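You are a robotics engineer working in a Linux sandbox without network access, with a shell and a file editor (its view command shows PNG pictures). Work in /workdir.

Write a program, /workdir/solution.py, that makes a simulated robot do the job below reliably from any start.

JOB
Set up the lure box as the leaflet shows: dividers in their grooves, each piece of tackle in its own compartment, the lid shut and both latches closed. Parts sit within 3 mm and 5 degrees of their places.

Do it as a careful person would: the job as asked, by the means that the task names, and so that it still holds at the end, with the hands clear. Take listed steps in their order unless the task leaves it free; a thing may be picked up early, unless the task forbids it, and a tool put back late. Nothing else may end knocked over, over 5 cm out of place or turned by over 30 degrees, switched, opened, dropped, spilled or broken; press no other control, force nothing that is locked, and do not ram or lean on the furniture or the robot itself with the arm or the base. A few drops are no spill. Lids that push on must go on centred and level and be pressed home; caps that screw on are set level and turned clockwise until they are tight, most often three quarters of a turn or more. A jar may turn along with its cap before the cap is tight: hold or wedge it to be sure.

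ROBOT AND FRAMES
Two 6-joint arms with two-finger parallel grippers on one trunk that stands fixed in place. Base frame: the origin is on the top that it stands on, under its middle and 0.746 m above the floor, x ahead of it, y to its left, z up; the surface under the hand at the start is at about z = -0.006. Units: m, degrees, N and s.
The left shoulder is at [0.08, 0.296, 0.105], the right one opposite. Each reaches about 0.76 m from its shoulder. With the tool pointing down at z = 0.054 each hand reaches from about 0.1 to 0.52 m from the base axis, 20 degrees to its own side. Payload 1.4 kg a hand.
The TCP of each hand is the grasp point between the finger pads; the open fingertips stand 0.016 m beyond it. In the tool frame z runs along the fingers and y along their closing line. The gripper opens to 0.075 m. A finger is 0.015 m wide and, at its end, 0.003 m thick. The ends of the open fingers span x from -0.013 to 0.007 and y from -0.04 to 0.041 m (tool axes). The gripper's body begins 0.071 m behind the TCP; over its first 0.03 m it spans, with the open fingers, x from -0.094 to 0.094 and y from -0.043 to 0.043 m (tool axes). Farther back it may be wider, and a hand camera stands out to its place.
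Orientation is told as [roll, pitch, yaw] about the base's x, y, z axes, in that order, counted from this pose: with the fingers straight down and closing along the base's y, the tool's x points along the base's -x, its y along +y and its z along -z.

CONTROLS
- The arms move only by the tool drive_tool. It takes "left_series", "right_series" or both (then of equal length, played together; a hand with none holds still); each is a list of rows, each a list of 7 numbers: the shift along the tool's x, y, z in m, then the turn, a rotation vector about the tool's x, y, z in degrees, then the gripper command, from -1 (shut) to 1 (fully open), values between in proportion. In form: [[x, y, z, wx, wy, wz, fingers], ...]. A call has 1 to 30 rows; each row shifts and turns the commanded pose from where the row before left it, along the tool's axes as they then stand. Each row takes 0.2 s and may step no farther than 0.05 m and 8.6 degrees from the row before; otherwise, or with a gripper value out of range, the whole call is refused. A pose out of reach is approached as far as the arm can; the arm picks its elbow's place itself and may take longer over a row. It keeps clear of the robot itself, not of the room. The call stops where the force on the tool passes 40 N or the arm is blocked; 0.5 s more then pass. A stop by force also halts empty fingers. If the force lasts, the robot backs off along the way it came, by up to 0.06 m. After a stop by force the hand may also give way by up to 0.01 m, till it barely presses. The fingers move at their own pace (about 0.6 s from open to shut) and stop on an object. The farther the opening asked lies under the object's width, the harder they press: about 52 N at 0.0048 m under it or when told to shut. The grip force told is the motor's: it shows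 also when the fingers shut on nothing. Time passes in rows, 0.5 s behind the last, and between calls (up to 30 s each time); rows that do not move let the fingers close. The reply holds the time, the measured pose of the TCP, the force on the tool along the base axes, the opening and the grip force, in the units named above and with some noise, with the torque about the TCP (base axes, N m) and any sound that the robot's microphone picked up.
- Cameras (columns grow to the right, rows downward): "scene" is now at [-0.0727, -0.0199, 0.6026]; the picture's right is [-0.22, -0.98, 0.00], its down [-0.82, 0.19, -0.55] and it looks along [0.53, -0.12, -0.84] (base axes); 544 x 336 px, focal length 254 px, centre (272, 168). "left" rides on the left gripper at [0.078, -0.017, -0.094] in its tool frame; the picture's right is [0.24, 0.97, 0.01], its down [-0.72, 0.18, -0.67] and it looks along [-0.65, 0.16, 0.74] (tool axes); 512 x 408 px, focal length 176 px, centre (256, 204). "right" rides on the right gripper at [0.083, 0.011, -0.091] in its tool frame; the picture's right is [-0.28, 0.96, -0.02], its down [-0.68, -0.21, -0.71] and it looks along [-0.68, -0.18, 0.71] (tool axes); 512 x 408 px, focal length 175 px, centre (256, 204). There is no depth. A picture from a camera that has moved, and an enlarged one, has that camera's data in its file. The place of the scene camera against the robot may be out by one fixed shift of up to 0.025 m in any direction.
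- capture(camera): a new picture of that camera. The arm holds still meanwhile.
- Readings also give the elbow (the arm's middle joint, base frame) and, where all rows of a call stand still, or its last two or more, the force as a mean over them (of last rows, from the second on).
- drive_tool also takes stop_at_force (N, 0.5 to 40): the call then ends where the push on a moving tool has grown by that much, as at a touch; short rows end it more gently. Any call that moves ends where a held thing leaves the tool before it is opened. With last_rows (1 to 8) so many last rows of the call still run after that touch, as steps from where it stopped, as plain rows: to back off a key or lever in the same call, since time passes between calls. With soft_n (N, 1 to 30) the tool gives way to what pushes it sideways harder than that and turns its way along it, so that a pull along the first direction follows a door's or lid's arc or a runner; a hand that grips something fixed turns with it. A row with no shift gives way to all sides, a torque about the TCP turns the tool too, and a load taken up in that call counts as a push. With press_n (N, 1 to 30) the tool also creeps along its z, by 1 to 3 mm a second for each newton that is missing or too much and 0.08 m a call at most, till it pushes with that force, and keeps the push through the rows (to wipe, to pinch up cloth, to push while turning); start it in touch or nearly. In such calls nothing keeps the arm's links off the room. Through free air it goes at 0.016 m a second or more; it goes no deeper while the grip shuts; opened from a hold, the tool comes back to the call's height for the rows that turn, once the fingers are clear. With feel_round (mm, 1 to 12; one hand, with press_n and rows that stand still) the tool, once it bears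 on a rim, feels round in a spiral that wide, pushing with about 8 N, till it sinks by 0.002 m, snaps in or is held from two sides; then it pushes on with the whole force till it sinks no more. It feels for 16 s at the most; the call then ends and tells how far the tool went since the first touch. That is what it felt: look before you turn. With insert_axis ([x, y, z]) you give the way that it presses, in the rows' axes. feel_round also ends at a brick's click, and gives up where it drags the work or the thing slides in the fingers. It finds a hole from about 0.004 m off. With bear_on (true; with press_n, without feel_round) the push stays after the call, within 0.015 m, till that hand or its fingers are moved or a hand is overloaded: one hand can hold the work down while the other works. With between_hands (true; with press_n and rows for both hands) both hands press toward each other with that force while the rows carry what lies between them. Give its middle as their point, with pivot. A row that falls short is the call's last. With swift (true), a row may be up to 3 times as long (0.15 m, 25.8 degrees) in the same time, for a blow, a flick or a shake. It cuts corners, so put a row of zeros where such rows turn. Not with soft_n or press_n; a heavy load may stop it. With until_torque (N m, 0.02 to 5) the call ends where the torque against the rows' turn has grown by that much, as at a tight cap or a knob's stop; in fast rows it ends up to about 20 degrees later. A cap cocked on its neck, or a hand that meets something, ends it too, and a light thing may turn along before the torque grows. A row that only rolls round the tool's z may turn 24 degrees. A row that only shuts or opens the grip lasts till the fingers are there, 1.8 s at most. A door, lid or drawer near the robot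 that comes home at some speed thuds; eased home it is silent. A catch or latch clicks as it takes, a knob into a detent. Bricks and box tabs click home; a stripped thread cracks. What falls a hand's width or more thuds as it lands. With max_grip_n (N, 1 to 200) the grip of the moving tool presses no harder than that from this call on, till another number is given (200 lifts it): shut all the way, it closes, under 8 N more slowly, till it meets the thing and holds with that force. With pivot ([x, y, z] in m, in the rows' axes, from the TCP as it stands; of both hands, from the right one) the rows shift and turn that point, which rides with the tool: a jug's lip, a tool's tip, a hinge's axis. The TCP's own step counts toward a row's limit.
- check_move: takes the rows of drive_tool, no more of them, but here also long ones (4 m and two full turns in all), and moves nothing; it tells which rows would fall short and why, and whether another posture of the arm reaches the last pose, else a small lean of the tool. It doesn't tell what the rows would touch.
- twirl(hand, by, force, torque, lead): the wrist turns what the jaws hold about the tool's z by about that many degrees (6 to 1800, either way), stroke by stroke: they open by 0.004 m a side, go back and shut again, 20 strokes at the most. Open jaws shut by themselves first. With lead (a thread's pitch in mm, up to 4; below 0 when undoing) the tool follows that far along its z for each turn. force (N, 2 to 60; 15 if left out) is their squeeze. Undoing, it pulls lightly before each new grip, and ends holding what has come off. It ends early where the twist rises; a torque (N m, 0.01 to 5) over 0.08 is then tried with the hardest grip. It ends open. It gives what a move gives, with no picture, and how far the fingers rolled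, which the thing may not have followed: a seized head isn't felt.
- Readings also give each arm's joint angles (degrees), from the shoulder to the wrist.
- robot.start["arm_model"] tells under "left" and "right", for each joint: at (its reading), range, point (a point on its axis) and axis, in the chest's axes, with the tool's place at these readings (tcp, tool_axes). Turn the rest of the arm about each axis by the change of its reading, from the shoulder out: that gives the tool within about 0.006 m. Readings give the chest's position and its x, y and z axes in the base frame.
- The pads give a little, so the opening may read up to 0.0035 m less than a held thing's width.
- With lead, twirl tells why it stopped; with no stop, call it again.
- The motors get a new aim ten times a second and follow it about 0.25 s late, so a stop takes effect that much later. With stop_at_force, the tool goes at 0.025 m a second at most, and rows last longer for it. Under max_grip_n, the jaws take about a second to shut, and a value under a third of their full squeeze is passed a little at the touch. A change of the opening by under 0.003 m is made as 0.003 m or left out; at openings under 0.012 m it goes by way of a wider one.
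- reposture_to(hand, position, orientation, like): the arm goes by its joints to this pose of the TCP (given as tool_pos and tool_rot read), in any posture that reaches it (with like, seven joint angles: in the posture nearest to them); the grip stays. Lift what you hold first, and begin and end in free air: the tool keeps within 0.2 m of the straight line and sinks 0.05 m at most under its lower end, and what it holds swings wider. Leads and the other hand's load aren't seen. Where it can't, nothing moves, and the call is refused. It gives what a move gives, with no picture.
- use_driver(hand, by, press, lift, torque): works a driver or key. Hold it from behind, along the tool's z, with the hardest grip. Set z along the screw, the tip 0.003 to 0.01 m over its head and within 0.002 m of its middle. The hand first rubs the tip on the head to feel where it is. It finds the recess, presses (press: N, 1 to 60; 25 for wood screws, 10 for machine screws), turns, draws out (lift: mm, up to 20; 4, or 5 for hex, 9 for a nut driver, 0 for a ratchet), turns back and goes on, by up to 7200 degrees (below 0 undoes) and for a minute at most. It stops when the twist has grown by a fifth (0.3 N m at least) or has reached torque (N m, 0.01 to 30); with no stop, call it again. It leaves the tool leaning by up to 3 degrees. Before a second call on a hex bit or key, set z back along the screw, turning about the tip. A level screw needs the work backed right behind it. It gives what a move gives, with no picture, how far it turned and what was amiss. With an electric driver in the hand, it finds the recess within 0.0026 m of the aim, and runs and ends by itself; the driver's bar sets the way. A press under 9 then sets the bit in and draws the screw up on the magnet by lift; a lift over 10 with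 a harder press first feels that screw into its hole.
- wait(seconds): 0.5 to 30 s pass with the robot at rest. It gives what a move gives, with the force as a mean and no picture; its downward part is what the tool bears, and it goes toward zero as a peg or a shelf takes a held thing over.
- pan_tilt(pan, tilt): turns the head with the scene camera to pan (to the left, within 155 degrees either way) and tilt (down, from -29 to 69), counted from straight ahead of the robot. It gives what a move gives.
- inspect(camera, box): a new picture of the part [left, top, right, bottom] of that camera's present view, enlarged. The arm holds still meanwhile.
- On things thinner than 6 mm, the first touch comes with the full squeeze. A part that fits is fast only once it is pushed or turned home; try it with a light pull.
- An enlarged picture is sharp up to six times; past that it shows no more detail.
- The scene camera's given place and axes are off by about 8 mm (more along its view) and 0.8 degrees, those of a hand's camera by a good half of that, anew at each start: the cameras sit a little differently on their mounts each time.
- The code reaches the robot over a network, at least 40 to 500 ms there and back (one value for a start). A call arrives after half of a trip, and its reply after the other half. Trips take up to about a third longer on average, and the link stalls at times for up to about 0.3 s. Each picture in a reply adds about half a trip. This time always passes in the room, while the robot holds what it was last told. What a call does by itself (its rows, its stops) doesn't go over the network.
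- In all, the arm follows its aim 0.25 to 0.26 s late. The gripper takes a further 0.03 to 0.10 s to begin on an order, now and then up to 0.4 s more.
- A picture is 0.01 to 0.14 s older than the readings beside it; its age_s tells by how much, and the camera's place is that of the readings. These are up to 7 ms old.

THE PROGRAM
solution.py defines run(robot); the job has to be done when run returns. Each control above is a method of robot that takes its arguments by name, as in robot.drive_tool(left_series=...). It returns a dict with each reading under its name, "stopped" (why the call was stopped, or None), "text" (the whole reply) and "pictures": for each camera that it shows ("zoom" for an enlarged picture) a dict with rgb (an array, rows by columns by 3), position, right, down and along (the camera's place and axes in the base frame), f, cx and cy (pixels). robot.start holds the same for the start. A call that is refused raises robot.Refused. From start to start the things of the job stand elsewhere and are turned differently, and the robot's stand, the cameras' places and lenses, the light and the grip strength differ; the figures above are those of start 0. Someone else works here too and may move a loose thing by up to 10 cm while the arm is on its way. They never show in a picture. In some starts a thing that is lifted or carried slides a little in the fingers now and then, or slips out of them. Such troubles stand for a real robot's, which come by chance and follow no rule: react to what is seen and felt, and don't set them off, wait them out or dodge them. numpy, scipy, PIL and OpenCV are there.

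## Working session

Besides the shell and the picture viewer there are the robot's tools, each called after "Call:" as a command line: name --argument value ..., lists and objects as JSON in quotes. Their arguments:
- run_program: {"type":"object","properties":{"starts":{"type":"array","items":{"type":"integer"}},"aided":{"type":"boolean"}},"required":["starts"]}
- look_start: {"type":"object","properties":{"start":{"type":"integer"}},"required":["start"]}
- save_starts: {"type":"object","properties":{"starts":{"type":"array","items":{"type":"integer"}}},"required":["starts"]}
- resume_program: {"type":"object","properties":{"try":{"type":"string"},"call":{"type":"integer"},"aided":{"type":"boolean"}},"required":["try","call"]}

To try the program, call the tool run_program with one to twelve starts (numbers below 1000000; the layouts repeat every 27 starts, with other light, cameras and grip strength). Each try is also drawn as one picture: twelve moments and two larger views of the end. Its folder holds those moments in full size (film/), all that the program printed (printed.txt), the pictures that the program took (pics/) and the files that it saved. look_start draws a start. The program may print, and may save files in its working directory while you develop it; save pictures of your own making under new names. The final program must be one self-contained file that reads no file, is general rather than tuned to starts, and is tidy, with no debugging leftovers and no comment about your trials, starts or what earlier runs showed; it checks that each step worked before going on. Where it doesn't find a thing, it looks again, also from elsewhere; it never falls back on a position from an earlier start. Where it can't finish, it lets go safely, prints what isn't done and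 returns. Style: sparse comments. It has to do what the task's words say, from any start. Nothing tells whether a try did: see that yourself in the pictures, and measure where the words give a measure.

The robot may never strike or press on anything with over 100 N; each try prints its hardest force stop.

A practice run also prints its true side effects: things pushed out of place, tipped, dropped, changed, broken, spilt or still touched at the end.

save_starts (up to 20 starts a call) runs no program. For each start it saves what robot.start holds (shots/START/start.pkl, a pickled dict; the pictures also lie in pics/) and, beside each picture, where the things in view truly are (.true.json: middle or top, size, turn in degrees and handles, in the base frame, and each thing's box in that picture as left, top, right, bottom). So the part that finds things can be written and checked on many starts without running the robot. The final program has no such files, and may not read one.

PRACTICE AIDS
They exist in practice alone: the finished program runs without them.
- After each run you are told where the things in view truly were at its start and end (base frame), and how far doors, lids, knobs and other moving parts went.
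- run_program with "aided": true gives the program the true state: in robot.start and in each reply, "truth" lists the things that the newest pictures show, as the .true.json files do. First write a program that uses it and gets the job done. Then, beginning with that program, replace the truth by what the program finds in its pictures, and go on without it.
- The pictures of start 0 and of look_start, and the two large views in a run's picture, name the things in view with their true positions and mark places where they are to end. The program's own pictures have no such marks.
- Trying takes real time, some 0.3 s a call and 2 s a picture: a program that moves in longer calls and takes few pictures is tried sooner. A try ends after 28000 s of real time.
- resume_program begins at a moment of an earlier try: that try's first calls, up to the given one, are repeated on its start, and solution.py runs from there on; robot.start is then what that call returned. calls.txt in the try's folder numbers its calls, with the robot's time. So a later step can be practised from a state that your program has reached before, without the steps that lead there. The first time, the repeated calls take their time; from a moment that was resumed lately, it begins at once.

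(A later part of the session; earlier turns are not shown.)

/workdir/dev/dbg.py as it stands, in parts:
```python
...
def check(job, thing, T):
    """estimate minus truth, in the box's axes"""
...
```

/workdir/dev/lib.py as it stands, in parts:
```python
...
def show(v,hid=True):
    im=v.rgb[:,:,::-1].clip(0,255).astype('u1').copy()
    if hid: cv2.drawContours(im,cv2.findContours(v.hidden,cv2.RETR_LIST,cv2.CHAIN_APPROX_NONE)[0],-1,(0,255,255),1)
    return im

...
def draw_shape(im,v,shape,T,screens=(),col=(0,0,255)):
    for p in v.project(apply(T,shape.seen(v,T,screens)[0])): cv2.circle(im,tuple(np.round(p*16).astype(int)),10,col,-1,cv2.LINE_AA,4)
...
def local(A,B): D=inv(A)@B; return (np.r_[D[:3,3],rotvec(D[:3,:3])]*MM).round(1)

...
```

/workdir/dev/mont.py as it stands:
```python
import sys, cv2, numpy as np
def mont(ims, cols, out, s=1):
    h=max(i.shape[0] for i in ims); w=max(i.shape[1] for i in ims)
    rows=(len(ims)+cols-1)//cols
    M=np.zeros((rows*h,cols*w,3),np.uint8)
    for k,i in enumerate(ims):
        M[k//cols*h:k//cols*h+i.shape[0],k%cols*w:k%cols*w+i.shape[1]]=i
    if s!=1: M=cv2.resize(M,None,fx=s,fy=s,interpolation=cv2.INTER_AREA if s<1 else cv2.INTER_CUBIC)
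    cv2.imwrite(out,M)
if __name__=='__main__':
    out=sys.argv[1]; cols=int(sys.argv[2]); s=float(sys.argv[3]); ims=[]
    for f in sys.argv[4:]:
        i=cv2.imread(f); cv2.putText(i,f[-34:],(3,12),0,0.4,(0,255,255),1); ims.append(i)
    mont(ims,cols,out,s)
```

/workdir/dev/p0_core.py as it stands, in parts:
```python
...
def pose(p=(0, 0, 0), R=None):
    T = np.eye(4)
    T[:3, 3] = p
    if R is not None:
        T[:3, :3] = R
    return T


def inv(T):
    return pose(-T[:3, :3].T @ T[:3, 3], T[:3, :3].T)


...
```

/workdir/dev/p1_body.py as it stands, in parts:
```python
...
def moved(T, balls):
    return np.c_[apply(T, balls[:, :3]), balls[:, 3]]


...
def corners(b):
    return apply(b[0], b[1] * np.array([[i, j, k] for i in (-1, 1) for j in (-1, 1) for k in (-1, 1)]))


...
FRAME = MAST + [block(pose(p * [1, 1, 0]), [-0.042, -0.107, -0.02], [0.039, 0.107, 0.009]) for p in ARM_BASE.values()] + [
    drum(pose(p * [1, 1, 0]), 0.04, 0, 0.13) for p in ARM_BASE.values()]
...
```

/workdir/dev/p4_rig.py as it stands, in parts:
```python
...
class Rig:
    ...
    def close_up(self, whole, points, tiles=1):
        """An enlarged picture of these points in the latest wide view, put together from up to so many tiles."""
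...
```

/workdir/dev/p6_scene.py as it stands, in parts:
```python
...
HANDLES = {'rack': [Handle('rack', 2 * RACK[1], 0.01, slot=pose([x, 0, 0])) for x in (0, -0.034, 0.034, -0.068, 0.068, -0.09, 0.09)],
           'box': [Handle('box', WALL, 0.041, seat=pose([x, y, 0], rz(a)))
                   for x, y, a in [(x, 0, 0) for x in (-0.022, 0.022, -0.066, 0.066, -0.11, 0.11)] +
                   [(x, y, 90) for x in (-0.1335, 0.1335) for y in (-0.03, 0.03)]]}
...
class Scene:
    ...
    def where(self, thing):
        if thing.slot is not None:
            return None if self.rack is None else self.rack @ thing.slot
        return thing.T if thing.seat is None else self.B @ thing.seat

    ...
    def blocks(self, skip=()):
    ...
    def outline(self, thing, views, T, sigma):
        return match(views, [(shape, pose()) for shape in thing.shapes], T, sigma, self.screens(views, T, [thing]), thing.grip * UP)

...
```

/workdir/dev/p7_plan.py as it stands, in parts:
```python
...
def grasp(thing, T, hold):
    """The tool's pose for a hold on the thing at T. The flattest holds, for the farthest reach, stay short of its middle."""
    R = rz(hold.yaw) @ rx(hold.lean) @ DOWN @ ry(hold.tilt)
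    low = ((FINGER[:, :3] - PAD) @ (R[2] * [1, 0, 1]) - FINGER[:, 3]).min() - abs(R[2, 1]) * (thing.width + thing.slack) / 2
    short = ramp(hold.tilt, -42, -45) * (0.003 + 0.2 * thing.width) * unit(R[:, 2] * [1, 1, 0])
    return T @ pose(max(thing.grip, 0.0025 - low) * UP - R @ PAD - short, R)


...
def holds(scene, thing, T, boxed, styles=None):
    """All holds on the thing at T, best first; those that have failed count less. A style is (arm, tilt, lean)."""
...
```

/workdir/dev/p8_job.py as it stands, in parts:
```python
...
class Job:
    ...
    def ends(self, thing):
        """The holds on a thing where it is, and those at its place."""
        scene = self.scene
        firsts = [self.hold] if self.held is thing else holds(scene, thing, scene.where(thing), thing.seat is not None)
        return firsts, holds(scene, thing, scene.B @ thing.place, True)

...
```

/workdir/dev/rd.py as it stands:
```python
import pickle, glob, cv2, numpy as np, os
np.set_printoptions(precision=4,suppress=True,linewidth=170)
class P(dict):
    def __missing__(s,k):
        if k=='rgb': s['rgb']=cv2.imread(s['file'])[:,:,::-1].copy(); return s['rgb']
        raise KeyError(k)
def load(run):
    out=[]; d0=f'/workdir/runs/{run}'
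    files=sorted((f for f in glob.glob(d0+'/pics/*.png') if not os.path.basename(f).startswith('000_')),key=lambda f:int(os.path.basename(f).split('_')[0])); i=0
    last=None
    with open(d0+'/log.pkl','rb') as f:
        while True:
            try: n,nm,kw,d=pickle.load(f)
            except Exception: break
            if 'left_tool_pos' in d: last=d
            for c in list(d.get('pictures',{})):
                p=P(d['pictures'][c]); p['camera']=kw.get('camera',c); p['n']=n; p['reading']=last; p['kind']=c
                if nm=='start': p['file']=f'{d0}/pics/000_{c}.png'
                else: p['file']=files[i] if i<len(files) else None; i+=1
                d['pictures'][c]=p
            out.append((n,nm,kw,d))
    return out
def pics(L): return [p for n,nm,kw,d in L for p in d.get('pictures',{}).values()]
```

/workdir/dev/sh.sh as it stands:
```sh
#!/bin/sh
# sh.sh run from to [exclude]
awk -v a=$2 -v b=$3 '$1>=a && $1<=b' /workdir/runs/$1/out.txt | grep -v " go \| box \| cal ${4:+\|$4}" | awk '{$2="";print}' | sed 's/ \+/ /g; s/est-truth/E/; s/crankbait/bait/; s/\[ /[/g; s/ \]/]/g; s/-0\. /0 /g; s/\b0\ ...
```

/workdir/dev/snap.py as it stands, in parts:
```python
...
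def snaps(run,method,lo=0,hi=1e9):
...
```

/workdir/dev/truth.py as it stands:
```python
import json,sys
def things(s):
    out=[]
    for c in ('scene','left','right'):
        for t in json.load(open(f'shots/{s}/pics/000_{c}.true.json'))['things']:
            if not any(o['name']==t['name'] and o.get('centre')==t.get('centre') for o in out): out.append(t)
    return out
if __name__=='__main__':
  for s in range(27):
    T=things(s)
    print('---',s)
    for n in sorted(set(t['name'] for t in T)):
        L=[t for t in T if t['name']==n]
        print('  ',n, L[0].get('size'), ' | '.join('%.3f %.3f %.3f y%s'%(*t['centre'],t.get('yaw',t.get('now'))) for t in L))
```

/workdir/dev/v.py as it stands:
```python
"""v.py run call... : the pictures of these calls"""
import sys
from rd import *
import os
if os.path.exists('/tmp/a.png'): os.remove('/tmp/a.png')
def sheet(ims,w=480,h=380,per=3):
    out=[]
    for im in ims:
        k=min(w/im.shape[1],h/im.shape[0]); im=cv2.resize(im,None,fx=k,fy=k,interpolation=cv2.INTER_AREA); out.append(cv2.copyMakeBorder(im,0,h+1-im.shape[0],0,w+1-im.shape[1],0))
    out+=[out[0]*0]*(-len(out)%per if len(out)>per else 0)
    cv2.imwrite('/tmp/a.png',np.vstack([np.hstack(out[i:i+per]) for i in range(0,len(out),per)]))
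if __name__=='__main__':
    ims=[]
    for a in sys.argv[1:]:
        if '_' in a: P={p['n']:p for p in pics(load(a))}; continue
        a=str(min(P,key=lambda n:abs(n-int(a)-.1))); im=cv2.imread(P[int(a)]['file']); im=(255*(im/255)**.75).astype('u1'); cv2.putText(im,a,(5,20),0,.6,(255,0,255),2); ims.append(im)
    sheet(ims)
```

View /tmp/a.png

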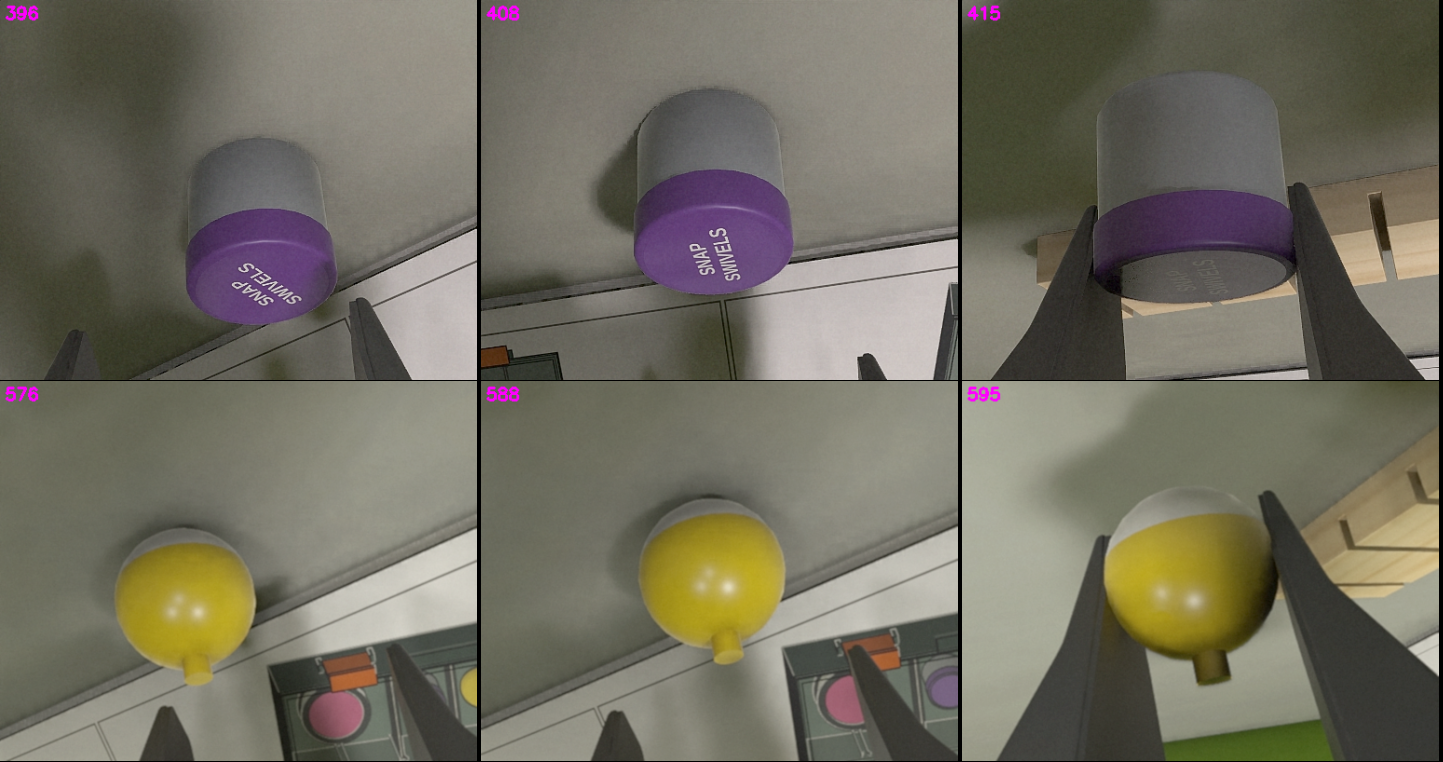

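```bash
cd /workdir/dev; cat p5_match.py | sed -n 30,90p; python3 snap.py 038_start223 038_start225; python3 snap.py 038_start219 038_start229; cat > k15.py <<'E'
from snap import *
from v import sheet
ims=[]
for run,c in (('038_start223',415),('038_start225',595),('038_start219',483)):
    i,job,(th,hold,over)=list(snaps(run,'sight_held',c-6,c-1))[-1]; job.rig.robot.i=i
    arm=hold.arm; sc=job.scene; G=grasp(th,pose(),hold); before=arm.T@job.offset@inv(G)
    wide=job.rig.wide(arm.side); near=job.rig.close_up(wide,moved(before,th.balls+[0,0,0,.015]))
    T,q=sc.outline(th,[near],before,[.006,.006,.004,0,0.2*(not th.alike),0.05*(not th.alike)])
    print(q,(inv(arm.T)@T)[:3,3]*1000-(inv(arm.T)@before)[:3,3]*1000,job.offset[:3,3]*1000,local(before,T),check(job,th,before),check(job,th,T),arm.q.round())
    im=show(near)
    for s in th.shapes: draw_shape(im,near,s,before,[],(255,0,0)); draw_shape(im,near,s,T,[],(0,255,0))
    ims.append(im)
sheet(ims)
E
python3 k15.py
```

```text
        share = rim[keep] * (0.6 if self.tint else 0.0)
        weight = norm(out, axis=1) * np.where(rim[keep], 1, 0.6)
        return P[keep], np.c_[(1 - share) * (x * x - y * y), (1 - share) * 2 * x * y, -share * x, -share * y] * weight[:, None], weight.sum()


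def edge_field(view, tint, blur):
    """For each pixel, the direction of the edges near it (as a doubled angle) and the slope of a layer."""
    def slope(image):
        return [cv2.Sobel(image, -1, 1 - k, k) / 8 for k in (0, 1)]

    if (tint, blur) not in view.layers:
        if blur:
            field = cv2.GaussianBlur(edge_field(view, tint, 0), (0, 0), blur) * np.float32(np.hypot(1, blur / 1.3))
        else:
            x, y = slope(view.logs)
            power = (x * x + y * y).mean(2)
            total = power + 6 * np.median(power) + 0.006 ** 2 + 0.25 * cv2.dilate(power, np.ones((5, 5)))
            u, v = slope(layer(view, tint or 'light'))
            steep = cv2.dilate(np.hypot(u, v), np.ones((5, 5))) + 0.04
            field = np.dstack([1.25 * (x * x - y * y).mean(2) / total, 2.5 * (x * y).mean(2) / total, u / steep, v / steep])
        view.layers[tint, blur] = field
    return view.layers[tint, blur]


def match(views, parts, T, sigma, screens=(), pivot=(0, 0, 0)):
    """Fits the outlines of parts, each (shape, pose in the thing), for a thing that is near T.

    sigma is the doubt about T: shifts along and turns about its own axes at the pivot.
    Returns the pose and how well the edges agree (up to 1).
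    """
    rng, sigma, P0 = np.random.default_rng(0), np.asarray(sigma, float), pose(pivot)
    mean, cov = np.zeros(6), np.eye(6) * 1.7
    span = np.vstack([corners(block(T @ at, s.points.min(0), s.points.max(0))) for s, at in parts])
    views = [view.cropped(np.c_[span, np.full(len(span), 0.012 + 3 * sigma[:3].max())]) for view in views]
    for count in [320] + [160] * 21 + [1]:
        X = mean + rng.normal(size=(count, 6)) @ np.linalg.cholesky(cov).T * (np.arange(count) > 0)[:, None]
        poses = np.tile(np.eye(4), (count, 1, 1))
        poses[:, :3, 3], poses[:, :3, :3] = (X * sigma)[:, :3], Rotation.from_rotvec((X * sigma)[:, 3:]).as_matrix()
        poses = T @ P0 @ poses @ inv(P0)
        hiding = list(screens) + [block(poses[0] @ at, s.points.min(0), s.points.max(0)) for s, at in parts if len(s.points) < 20]
        value, quality = -(X * X).sum(1) / 2, []
        for view in views:
            M, got, most = np.float32(inv(view.T) @ poses), 0.0, 1e-6
            for shape, at in parts:
                P, wanted, weight = shape.seen(view, poses[0] @ at, hiding if len(parts) > 1 else screens)
                if len(P):
                    uv = view.pixels(np.float32(apply(at, P)) @ M[:, :3, :3].transpose(0, 2, 1) + M[:, None, :3, 3])
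                    blur = 2 ** int(np.clip(np.log2(0.5 * np.median(norm(uv.std(0), axis=1)) + 1e-6), 0, 4))
                    got, most = got + (sample(edge_field(view, shape.tint, blur), uv) * wanted).sum((1, 2)), most + weight
            value = value + 40 * got / max(most, 40)
            quality += [got[0] / most] if most > 15 else []
        best = X[np.argsort(-value)[:20]]
        cov = 0.35 * cov + 0.6 * (best - mean).T @ (best - mean) / len(best)
        mean = np.average(best, axis=0, weights=1 / np.arange(3, 3 + len(best)))
    return poses[0], np.mean(quality or [0.0])


def best_fit(fits):
    return max(fits, key=lambda fit: fit[1])
038_start223 745 746 213
038_start225 1033 1034 284
038_start219 592 593 171
038_start229 955 956 255
0.427460561584948 [ 7.5363  0.3226 -8.19  ] [0.0458 0.     0.0226] [-7.8 -7.3  3.2  0.   0.   0. ] est-truth [ 3.3 10.5 -0.4] yaw 0.0 tilt 1 est-truth [ 2.3 -0.   3. ] yaw 0.0 tilt 1 [-35.  23.  92.  60. -29. -78.]
0.24806567493428142 [ 1.2523 -2.7869  3.1365] [ 1.0015  0.     -2.6696] [ 0.5 -2.8 -3.3  0.   0.   0. ] est-truth [ 6.4  6.3 -3.2] yaw 0.0 tilt 0 est-truth [ 8.9  4.8 -6.5] yaw 0.0 tilt 0 [-13.  11. 112.  29.  -6. -12.]
0.47314211182695004 [-0.3789  0.1781 -3.2799] [-0.4899  0.     -0.4885] [  2.    0.2   2.6  -0.  -21.5   1.1] est-truth [ 2.4 -2.6 -1.7] yaw -0.1 tilt 20 est-truth [ 2.8 -1.3  0.3] yaw 1.1 tilt 20 [-64.   8. 124.  51. -29.  86.]
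```

View /tmp/a.png

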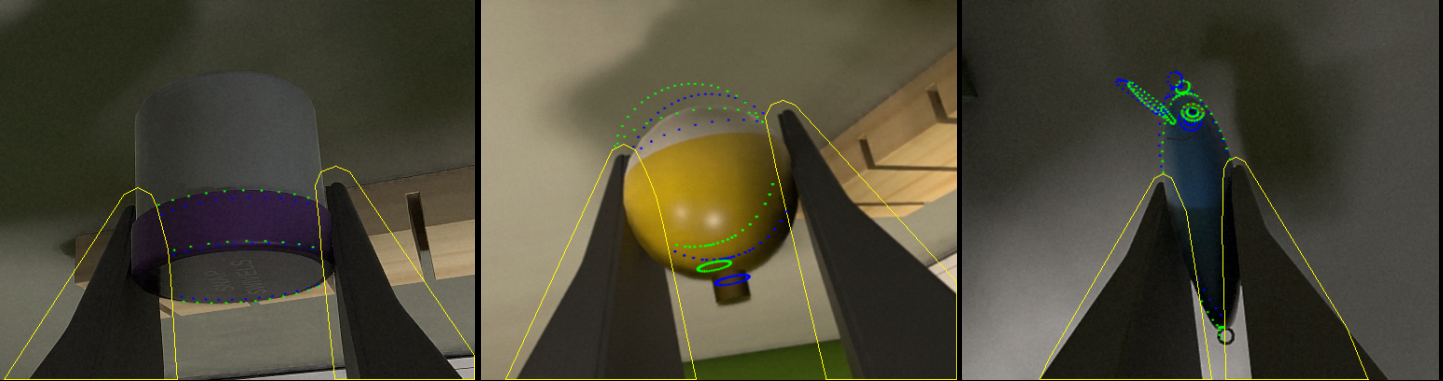

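```bash
cd /workdir/dev; nproc; free -g | head -2; ls ../runs/*/snaps.pkl | tr '\n' ' '; (cd ../runs; for r in 037* 038*; do [ -f $r/snaps.pkl ] || [ ! -f $r/log.pkl ] || echo $r; done) | xargs nohup python3 snap.py > /tmp/snap.out 2>&1 &
cd /workdir/dev; ./sh.sh 038_start217 40 130 "down\|hover\|home" | head -40;  ./sh.sh 038_start221 140 315 "down\|hover\|home\|held\|seat\|set " | head -50
```

```text
2
               total        used        free      shared  buff/cache   available
Mem:               3           0           3           0           0           3
../runs/028_start108/snaps.pkl ../runs/028_start119/snaps.pkl ../runs/029_start110/snaps.pkl ../runs/029_start114/snaps.pkl ../runs/029_start116/snaps.pkl ../runs/029_start118/snaps.pkl ../runs/030_start111/snaps.pkl ../runs/030_start114/snaps.pkl ../runs/031_start111/snaps.pkl ../runs/031_start113/snaps.pkl ../runs/031_start114/snaps.pkl ../runs/031_start121/snaps.pkl ../runs/034_start216/snaps.pkl ../runs/034_start218/snaps.pkl ../runs/034_start219/snaps.pkl ../runs/034_start220/snaps.pkl ../runs/034_start222/snaps.pkl ../runs/034_start223/snaps.pkl ../runs/034_start224/snaps.pkl ../runs/034_start225/snaps.pkl ../runs/035_start226/snaps.pkl ../runs/035_start227/snaps.pkl ../runs/035_start231/snaps.pkl ../runs/035_start233/snaps.pkl ../runs/035_start234/snaps.pkl ../runs/037_start242/snaps.pkl ../runs/038_start216/snaps.pkl ../runs/038_start219/snaps.pkl ../runs/038_start223/snaps.pkl ../runs/038_start225/snaps.pkl ../runs/038_start229/snaps.pkl 47 found orange bait [0.484 -0.385 -0.006] 174.207 0.933 0.313
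47 found red bobber [0.569 -0.294 -0.006] 0.000 0.557 0.117
47 found split shot tub [0.317 -0.266 -0.006] 0.000 1.000 0.738
47 found blue bait [0.518 -0.448 -0.006] -172.429 0.918 0.249
47 found white bait [0.585 -0.311 -0.006] -79.634 1.033 0.313
47 rack [-0.065 -0.452 -0.006] -84.211 0.204 0
51 rack [0.255 -0.413 -0.006] -39.074 0.026 1
56 rack [0.181 -0.797 -0.006] -71.361 0.293 1
62 rack [-0.071 -0.395 -0.006] 96.504 0.159 1
68 rack [-0.07 -0.416 -0.006] 98.007 0.150 1
74 found leader spool [0.491 -0.927 -0.006] 0.000 0.912 0.756
74 found yellow bobber [0.349 -0.802 -0.006] 0.000 0.568 0.727
74 found swivel tub [0.274 -1.009 -0.006] 0.000 0.822 0.479
74 rack [0.183 -0.788 -0.006] 112.204 0.383 0
74 rack [0.177 -0.761 -0.006] 112.240 0.155 1
80 found red bobber [0.442 -0.941 -0.006] 0.000 0.855 0.804
80 rack [0.178 -0.792 -0.006] 106.391 0.606 1
80 rack [0.179 -0.793 -0.006] 106.379 0.667 0
82 == fit divider 1
82 plan divider 12.158 14.000 8.959
85 rack [0.175 -0.793 -0.006] 106.128 0.334 0
85 take divider 6.871 right (0, 0, 90) 7.139 moved [1.4 4.6 0 0 0 -0.3] E [2.7 -1.1 -0.5] yaw 0.1 tilt 3
91 gripped 0.002 1.600 [-1.0, -3.1, 0.0]
99 held 0.571 [0 -3.7 2.1 -0.7 0.1 -0.3] E [0 0.2 0.9] yaw -0.7
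108 set [0.266 -0.725 0.889]
112 seat divider 0.682 [0.1 0.1 0.5 0 0.1 0.4] E [-0.1 1.5 0.] yaw -0.2
112 == fit divider 2
112 plan divider -inf 14.000 -inf
119 NO SLIDE rack
119 TROUBLE the divider is out of reach
119 plan divider -inf 14.000 -inf
125 NO SLIDE rack
125 TROUBLE the divider is out of reach
125 plan divider -inf 14.000 -inf
142 SLIDE rack -5.189 [-82.9 93.5 0 0 0 45.] (-36, 0, 0) 7.897 ['split shot tub']
146 sight 0.519
146 take split shot tub 14.000 right (0, 0, 135) 14.000 moved [1.9 -0.9 -0.3 0 0 0.] E [-2.3 -1.2 -0.3]
152 gripped 0.001 30.500 [1.4, 0.3, -0.2]
162 rack [0.522 -0.147 -0.004] -5.584 0.600 0
162 take rack 7.897 right (-36, 0, 0) 7.281 moved [-1. -4.3 0 0 0 -0.9] truth: none
168 gripped 0.002 59.400 [-5.4, -2.8, 2.0]
170 slid [1.8 -2.1 0.7 0.6 0.3 0.3] [6.7, 2.9, -1.9]
173 rack [0.449 -0.044 -0.004] 40.216 0.566 0
173 after [-0.6 -1.6 -0.1 0 0 -0.1]
173 plan divider 9.704 14.000 5.751
181 SLIDE rack 7.743 [35.2 2.9 0 0 0 15.] (-36, 0, 0) 8.769 []
184 rack [0.449 -0.045 -0.004] 40.103 0.555 0
184 take rack 8.769 right (-36, 0, 0) 6.085 moved [-0.7 -1.1 0 0 0 -0.1] truth: none
188 gripped 0.000 59.400 [-2.8, 0.2, 3.2]
189 slid [1.4 -2.1 -0.4 0.6 0.1 0.5] [-8.7, -3.6, -0.1]
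192 rack [0.476 -0.021 -0.004] 54.502 0.549 0
192 after [-0.6 -2.4 0 0 0 -0.7]
192 plan divider 10.453 14.000 9.832
222 rack [0.473 -0.018 -0.004] 54.574 0.517 0
222 take divider 10.453 left (-22, 0, 270) 10.453 moved [1. 4.5 0 0 0 0.1] E [1.9 -2.5 -0.5] yaw -0.4 tilt 7
228 gripped 0.002 1.600 [-12.3, 6.0, -0.5]
245 == fit divider 5
245 plan divider 10.453 13.700 -inf
252 SLIDE rack 6.231 [-96. -37.6 0 0 0 0.] (-36, 0, 0) 7.074 []
255 rack [0.474 -0.02 -0.004] 54.517 0.560 0
255 take rack 7.074 right (-36, 0, 0) 7.281 moved [-1.5 -2.7 0 0 0 -0.1] truth: none
260 gripped 0.001 59.500 [-1.7, 0.2, 1.7]
261 slid [0.5 -0.2 1.4 0.1 0.1 0.1] [7.6, 3.7, -1.1]
264 rack [0.449 -0.115 -0.004] 55.158 0.588 0
264 after [3.2 0.6 0 0 0 0.6]
264 plan divider 11.998 13.700 8.681
266 found white bait [0.102 -0.106 -0.004] 103.502 1.112 0.316
266 rack [0.45 -0.116 -0.004] 54.855 0.530 0
266 take divider 6.722 right (0, 0, 90) 6.913 moved [-0.5 -1.5 0 0 0 -0.3] E [1. -0.3 -0.5] yaw -0.1 tilt 7
269 gripped 0.000 1.600 [-1.9, -0.3, 2.6]
291 == fit divider 6
291 plan divider 11.992 13.700 -inf
299 NO SLIDE rack
299 TROUBLE the divider is out of reach
299 plan divider 11.992 13.700 -inf
305 NO SLIDE rack
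305 TROUBLE the divider is out of reach
305 plan divider 11.992 13.700 -inf
311 NO SLIDE rack
311 TROUBLE the divider is out of reach
311 plan divider 11.992 13.700 -inf
```

```bash
cd /workdir/dev; sleep 420; cat /tmp/snap.out; cat > top.py <<'E'
import cv2,numpy as np
from lib import *
def topview(sc,extra=(),s=520):
    im=np.full((int(1.0*s),int(1.6*s),3),255,np.uint8); f=lambda P:np.int32(np.c_[(0.5-P[:,1])*s,(0.85-P[:,0])*s])
    for b,c in [(b,(0,0,0)) for b in sc.blocks()]+[(b,(200,0,0)) for b in FRAME]+[(b,(0,0,255)) for b in extra]:
        cv2.polylines(im,[cv2.convexHull(f(corners(b)))],True,c)
    for t in sc.tackle:
        if t.T is not None: cv2.putText(im,t.name[:7],tuple(map(int,f(t.T[None,:3,3])[0])),0,.4,(0,120,0))
    return im
E
```

```text
037_start232 678 679 189
037_start235 689 690 202
037_start237 683 684 195
037_start236 680 681 203
037_start238 994 995 248
037_start240 736 737 204
037_start241 974 975 271
```

```bash
cd /workdir/dev; while pgrep -f snap.py >/dev/null; do sleep 10; [ $((++n)) -gt 45 ] && break; done; cat /tmp/snap.out | tail -4; cat > k16.py <<'E'
from snap import *
from top import topview
from v import sheet
import collections
ims=[]
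for run,c in (('038_start217',112),('038_start221',291)):
    i,job,(d,)=next(snaps(run,'stow',c,c)); sc=job.scene
    f,l=job.ends(d)
    print(run,'lasts',[(h.arm.side[0],round(float(h.merit),1),h.tilt,h.yaw) for h in l])
    for e in sc.racked: print(e.slot[:2,3],[(h.arm.side[0],round(float(h.merit),1),h.tilt,h.yaw) for h in holds(sc,e,sc.where(e),False)])
    for hd in HANDLES['rack']: print('handle',hd.slot[0,3],[(h.arm.side[0],round(float(h.merit),1),h.tilt,h.yaw) for h in holds(sc,hd,sc.where(hd),False)][:5])
    ims.append(topview(sc))
sheet(ims,760,480,2)
E
python3 k16.py
```

```text
038_start218 730 731 204
038_start217 188 189 37
038_start228 848 849 229
038_start221 368 369 93
038_start217 lasts [('r', 14.0, 0, 90), ('r', 13.8, -8, 90), ('r', 13.6, -15, 90), ('r', 13.3, -22, 90), ('r', 13.1, -30, 90), ('r', 12.9, -36, 90), ('r', 12.7, -42, 90), ('r', 11.7, -43.5, 90), ('r', 10.7, -45, 90), ('r', 10.6, -48, 90), ('r', 9.7, 10, 90), ('r', 9.4, -51, 90)]
[-0.051  -0.0005] []
[-0.017  -0.0005] []
[ 0.017  -0.0005] []
[-0.085  -0.0008] []
[ 0.051  -0.0028] []
handle 0.0 []
handle -0.034 []
handle 0.034 []
handle -0.068 []
handle 0.068 []
handle -0.09 []
handle 0.09 []
038_start221 lasts [('l', 13.7, 10, 270), ('l', 13.4, 20, 270), ('l', 13.1, 0, 270)]
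[0.051  0.0017] [('r', 12.0, 10, 90), ('r', 11.4, 20, 90), ('r', 10.7, -15, 270), ('r', 10.5, -22, 270), ('r', 9.7, -30, 270), ('r', 7.8, 30, 90), ('l', 4.1, -36, 270), ('r', 2.5, -36, 270), ('l', 1.2, -30, 270)]
handle 0.0 [('r', 8.8, -8, 0), ('r', 8.5, -15, 0), ('r', 8.4, 0, 0), ('r', 8.3, -22, 0), ('r', 8.1, -30, 0)]
handle -0.034 [('r', 9.0, 0, 0), ('r', 8.8, -8, 0), ('r', 8.5, -15, 0), ('r', 8.3, -22, 0), ('r', 8.1, -30, 0)]
handle 0.034 [('r', 6.7, -36, 0), ('r', 4.1, -30, 0)]
handle -0.068 [('r', 9.0, 0, 0), ('r', 8.8, -8, 0), ('r', 8.5, -15, 0), ('r', 8.3, -22, 0), ('r', 8.1, -30, 0)]
handle 0.068 []
handle -0.09 [('r', 9.0, 0, 0), ('r', 8.8, -8, 0), ('r', 8.7, 10, 0), ('r', 8.5, -15, 0), ('r', 8.3, -22, 0)]
handle 0.09 [('r', 8.3, -22, 0), ('r', 8.1, -15, 0), ('r', 5.1, -30, 0), ('r', 0.5, -36, 0)]
```

View /tmp/a.png

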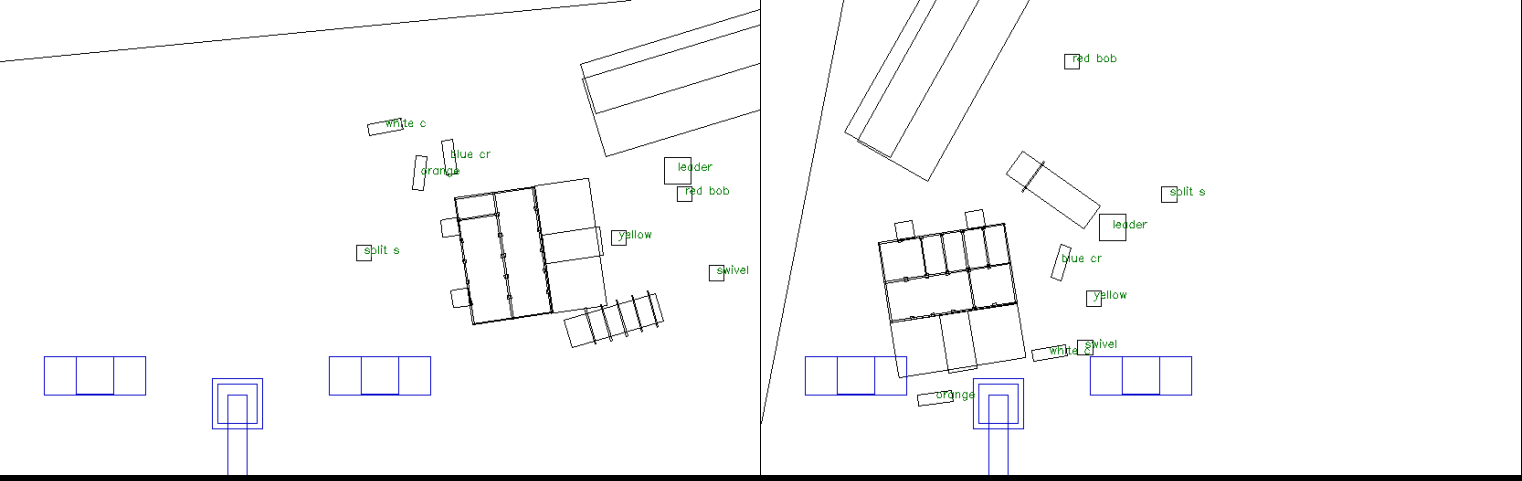

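```bash
cd /workdir/dev; grep -l "layouts.pkl" *.py | xargs wc -l; ls -t *.py | head -40 | tr '\n' ' '; cat fake.py | head -60
```

```text
   25 h1.py
   44 layouts.py
  119 lib.py
  188 total
k16.py top.py k15.py k14.py k13.py p7_plan.py p8_job.py p4_rig.py snap.py p9_run.py p6_scene.py k12.py p5_match.py k11.py k10.py k9.py k8.py k7.py p1_body.py k6.py k5.py r13.py k4.py k3.py k2.py t.py p0_core.py p5_find.py p2_see.py v.py b7.py b6.py b5.py w.py r10.py f1.py c1.py r11.py r12.py s4.py """kinematic stand-in to catch crashes in probes"""
import sys,pickle,importlib.util,os,numpy as np
from scipy.spatial.transform import Rotation
sp=importlib.util.spec_from_file_location('s','/workdir/solution.py'); S=importlib.util.module_from_spec(sp); sp.loader.exec_module(S)
class R:
    class Refused(Exception): pass
    def __init__(s,n):
        s.start=pickle.load(open(f'/workdir/shots/{n}/start.pkl','rb')); s.d=dict(s.start,stopped=None,text=''); s.T={h:S.read_pose(s.d,h) for h in('left','right')}
        os.chdir('/workdir'); sys.path.insert(0,'dev'); import truth; s.d['truth']=s.start['truth']=truth.things(n); os.chdir('/tmp')
    def drive_tool(s,**k):
        for h in s.T:
            for r in k.get(h+'_series',[]):
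                assert np.linalg.norm(r[:3])<=.05 and np.linalg.norm(r[3:6])<=8.6,r
                s.T[h]=s.T[h]@S.pose(r[:3],S.rot(np.radians(r[3:6]))); s.d[h+'_gripper_width']=(r[6]+1)/2*.075
            s.d[h+'_tool_pos']=list(s.T[h][:3,3]); s.d[h+'_tool_rot']=list(Rotation.from_matrix(s.T[h][:3,:3]@S.DOWN).as_euler('xyz',degrees=True))
            q=S.ik(h,s.T[h])*([-1,1,1,1,-1,-1] if h=='left' else 1); s.d[h+'_joint angles']=[q[0],q[1],0,q[2],q[3],q[4]+90,q[5]]
        return dict(s.d)
    def __getattr__(s,n):
        def f(**k):
            d=dict(s.d); d['pictures']=dict(d['pictures'],zoom=d['pictures'][k.get('camera','scene')]); return d
        return f
S.run(R(int(sys.argv[1])))
```

```bash
cd /workdir/dev; sed -n 50,119p lib.py; cat h1.py; grep -l "true_job\|laid_out\|def mock" *.py
```

```text
        for c,p in d.get('pictures',{}).items():
            v=rig.view(p['camera'],p); v.n=n; v.truth=d.get('truth'); v.call=nm; out.append(v)
    return rig,out

def show(v,hid=True):
    im=v.rgb[:,:,::-1].clip(0,255).astype('u1').copy()
    if hid: cv2.drawContours(im,cv2.findContours(v.hidden,cv2.RETR_LIST,cv2.CHAIN_APPROX_NONE)[0],-1,(0,255,255),1)
    return im

class Still:
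    def __init__(s,n): s.start=pickle.load(open(f'/workdir/shots/{n}/start.pkl','rb'))
STARTS=sorted(int(s) for s in os.listdir('/workdir/shots'))
def true_box(T):
    t=[t for t in T if t['name']=='lure box']
    return pose([*t[0]['centre'][:2],t[0]['foot_top_z'][0]],rz(t[0]['yaw']))@pose([0,0.002,0]) if t else None
def start_view(n,cam='scene'):
    rig=Rig(Still(n)); return rig,rig.view(cam,rig.lenses[cam])
def draw_block(im,v,b,col=(0,255,255)):
    C=corners(b); ok=apply(inv(v.T),C)[:,2]>0.01; uv=v.project(C)
    for i in range(8):
        for j in range(i):
            if bin(i^j).count('1')==1 and ok[i] and ok[j]: cv2.line(im,tuple((uv[i]*16).astype(int)),tuple((uv[j]*16).astype(int)),col,1,cv2.LINE_AA,4)

def calibrated_job(run,count=8):
    """survey by replay, then feed the logged hand close-ups of the box to the filter"""
    import io,contextlib
    R=Replay(run); job=Job(R); rig=job.rig; k=0; job.cal_views=[]
    with contextlib.redirect_stdout(io.StringIO()):
        while R.L[R.i+1][1]=='drive_tool': rig.call('drive_tool')
        job.survey()
    while k<count and R.i+1<len(R.L):
        n,nm,kw,d=R.L[R.i+1]; rig.call(nm,**kw)
        if kw.get('camera')=='right':
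            v=rig.view('right',list(d['pictures'].values())[0]); job.cal_views.append(v)
            if R.L[R.i+1][1]!='inspect': k+=job.known.learn_box(v,box_bands,(0.025,0.015,0.012,0.008)[min(k,3)])>0.4
    job.overview.T=job.known.camera(job.overview)
    return job

def more_views(job):
    """go on through the log, yielding (call number, view, truth)"""
    R=job.rig.robot; white={}
    while R.i+1<len(R.L):
        n,nm,kw,d=R.L[R.i+1]; job.rig.call(nm,**kw)
        for p in d.get('pictures',{}).values():
            c=p['camera']; v=job.rig.view(c,p); v.call=nm; v.n=n; v.truth=d.get('truth'); yield v
def true_pose(t): return pose([*t['centre'][:2],t['foot_top_z'][0]],rz(t['yaw']))
def draw_shape(im,v,shape,T,screens=(),col=(0,0,255)):
    for p in v.project(apply(T,shape.seen(v,T,screens)[0])): cv2.circle(im,tuple(np.round(p*16).astype(int)),10,col,-1,cv2.LINE_AA,4)
MM=np.array([1e3]*3+[57.3]*3)
def local(A,B): D=inv(A)@B; return (np.r_[D[:3,3],rotvec(D[:3,:3])]*MM).round(1)

LAYOUTS=pickle.load(open('/workdir/dev/layouts.pkl','rb'))
def fake_job(n):
    """a Job whose scene holds the true layout"""
    job=Job(Still(n)); o=LAYOUTS[n]; sc=job.scene; job.known.rough_box=o['B']; z=o['B'][2,3]
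    job.arms['right'].calibrated=True
    for a in job.arms.values(): a.links=a.read=a.parked.copy()
    flat=lambda P:pose([*P[:2,3],z],P[:3,:3]); it=list(o['items'])
    for t in sc.tackle:
        k=[i for i,(nm,P) in enumerate(it) if nm==t.name or (nm.split()[-1]==t.name.split()[-1]!='tub')]
        if k: t.T=flat(it.pop(k[0])[1])
    D=[flat(P) for nm,P in it if nm=='divider']; ax=D[0][:3,0]; D.sort(key=lambda P:P[:3,3]@ax)
    sc.rack=pose(np.mean([P[:3,3] for P in D],0),D[0][:3,:3]); sc.dividers=sc.dividers[:len(D)]
    for d,P in zip(sc.dividers,D): d.slot=inv(sc.rack)@pose(P[:3,3]+SLOT_FLOOR*UP,sc.rack[:3,:3])
    def free_spots(view,reserved=()):
        P = lattice(np.arange(0.1, 0.6, 0.02), np.arange(-0.6, 0.4, 0.02), [z]); Lc=apply(inv(sc.B),P); P=P[(abs(Lc[:,0])<.45)&(Lc[:,1]<.3)&(Lc[:,1]>-.3)]
        room = Solids(sc.blocks() + FRAME + [block(sc.B, BOX * [-1, -1, 0], BOX + [0, 0.11, 0]),*reserved]).distances(P).min(0)
        return P[room>.05],room[room>.05]
    sc.free_spots=free_spots
    return job
import sys; sys.path.insert(0,'/workdir/dev')
from lib import *
L=load('020_start0'); P=pics(L)
print([(p['n'],p['camera'],p['kind']) for p in P][-22:])
ims=[]
for p in P[-22:]:
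    im=p['rgb'][:,:,::-1].copy(); cv2.putText(im,str(p['n']),(3,14),0,.5,(0,255,255)); ims.append(im)
mont([ims[i] for i in (1,2,3,4,5,6,15,16,21)],3,'/tmp/a.png')
out=pickle.load(open('dev/layouts.pkl','rb'))
ims=[]
for s in range(108,135):
    o=out.get(s) or out[s-108]; im=np.full((330,250,3),255,np.uint8); B=o['B']
    px=lambda p:(int(30+p[0]*250),int(100-p[1]*250))
    for b in ARM_BASE.values(): cv2.circle(im,px(b),int(.55*250),(200,200,200)); cv2.circle(im,px(b),10,(0,0,0),-1)
    cv2.circle(im,px([0,0]),12,(90,90,90),-1)
    cv2.fillConvexPoly(im,np.array([px(apply(B,[x,y,0])) for x,y in((-.135,-.085),(.135,-.085),(.135,.085),(-.135,.085))]),(60,90,60))
    cv2.polylines(im,[np.array([px(apply(B,[x,y,0])) for x,y in((-.135,.2),(.135,.2),(.135,.085),(-.135,.085))])],1,(160,190,160))
    for nm,P in o['items']:
        if nm=='divider': cv2.line(im,px(apply(P,[0,-.04,0])),px(apply(P,[0,.04,0])),(0,0,0))
        elif 'crank' in nm: cv2.line(im,px(apply(P,[-.035,0,0])),px(apply(P,[.035,0,0])),(0,120,255),3)
        elif 'leaflet' in nm: cv2.polylines(im,[np.array([px(apply(P,[x,y,0])) for x,y in((-.218,-.08),(.218,-.08),(.218,.08),(-.218,.08))])],1,(0,0,0))
        elif any(k in nm for k in ('spool','bob','tub')): cv2.circle(im,px(P[:3,3]),7 if 'spool' in nm else 4,(0,0,255) if 'bob' in nm else (255,0,0) if 'tub' in nm else (255,0,255),-1)
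        elif 'block' not in nm: cv2.circle(im,px(P[:3,3]),6,(0,160,0),1); cv2.putText(im,nm[:8],px(P[:3,3]),0,0.3,(0,120,0))
    cv2.putText(im,'%d n%d'%(s,len(o['items'])),(2,12),0,0.45,(0,0,0)); ims.append(im)
mont(ims,7,'/tmp/b.png')
```

```bash
cd /workdir/dev; sed -n 1,62p p2_see.py | grep -n "def \|self\.[a-z]* *[,=]" | head -30; ls -d ../runs/03[4-8]_* | while read r; do [ -f $r/log.pkl ] && basename $r; done | tr '\n' ' '
```

```text
4:def camera_pose(pic):
9:def sample(image, uv):
24:    def __init__(self, pic, T):
25:        self.rgb = np.asarray(pic['rgb'], np.float32)
26:        self.grey = cv2.cvtColor(self.rgb, cv2.COLOR_RGB2GRAY)
27:        self.logs = np.log(cv2.GaussianBlur(self.rgb, (0, 0), 0.6) + 40)
28:        self.f, self.c, self.T = pic['f'], np.array([pic['cx'], pic['cy']]) - 0.5, T
29:        self.size = np.array(self.grey.shape[::-1])
30:        self.hidden, self.layers, self.white, self.veil = np.zeros(self.grey.shape, np.uint8), {}, None, None
32:    def pixels(self, C):
35:    def project(self, P):
38:    def rays(self, uv):
42:    def on_level(self, uv, z):
46:    def inside(self, uv, margin=0):
49:    def shows(self, uv, margin=0):
50:        return self.inside(uv, margin) & (sample(self.hidden, uv) == 0)
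52:    def paint(self, mask, points, grow=0.0):
034_start216 034_start218 034_start219 034_start220 034_start222 034_start223 034_start224 034_start225 035_start226 035_start227 035_start228 035_start229 035_start230 035_start231 035_start232 035_start233 035_start234 036_start232 037_start232 037_start235 037_start236 037_start237 037_start238 037_start240 037_start241 037_start242 038_start216 038_start217 038_start218 038_start219 038_start221 038_start223 038_start225 038_start228 038_start229 
```

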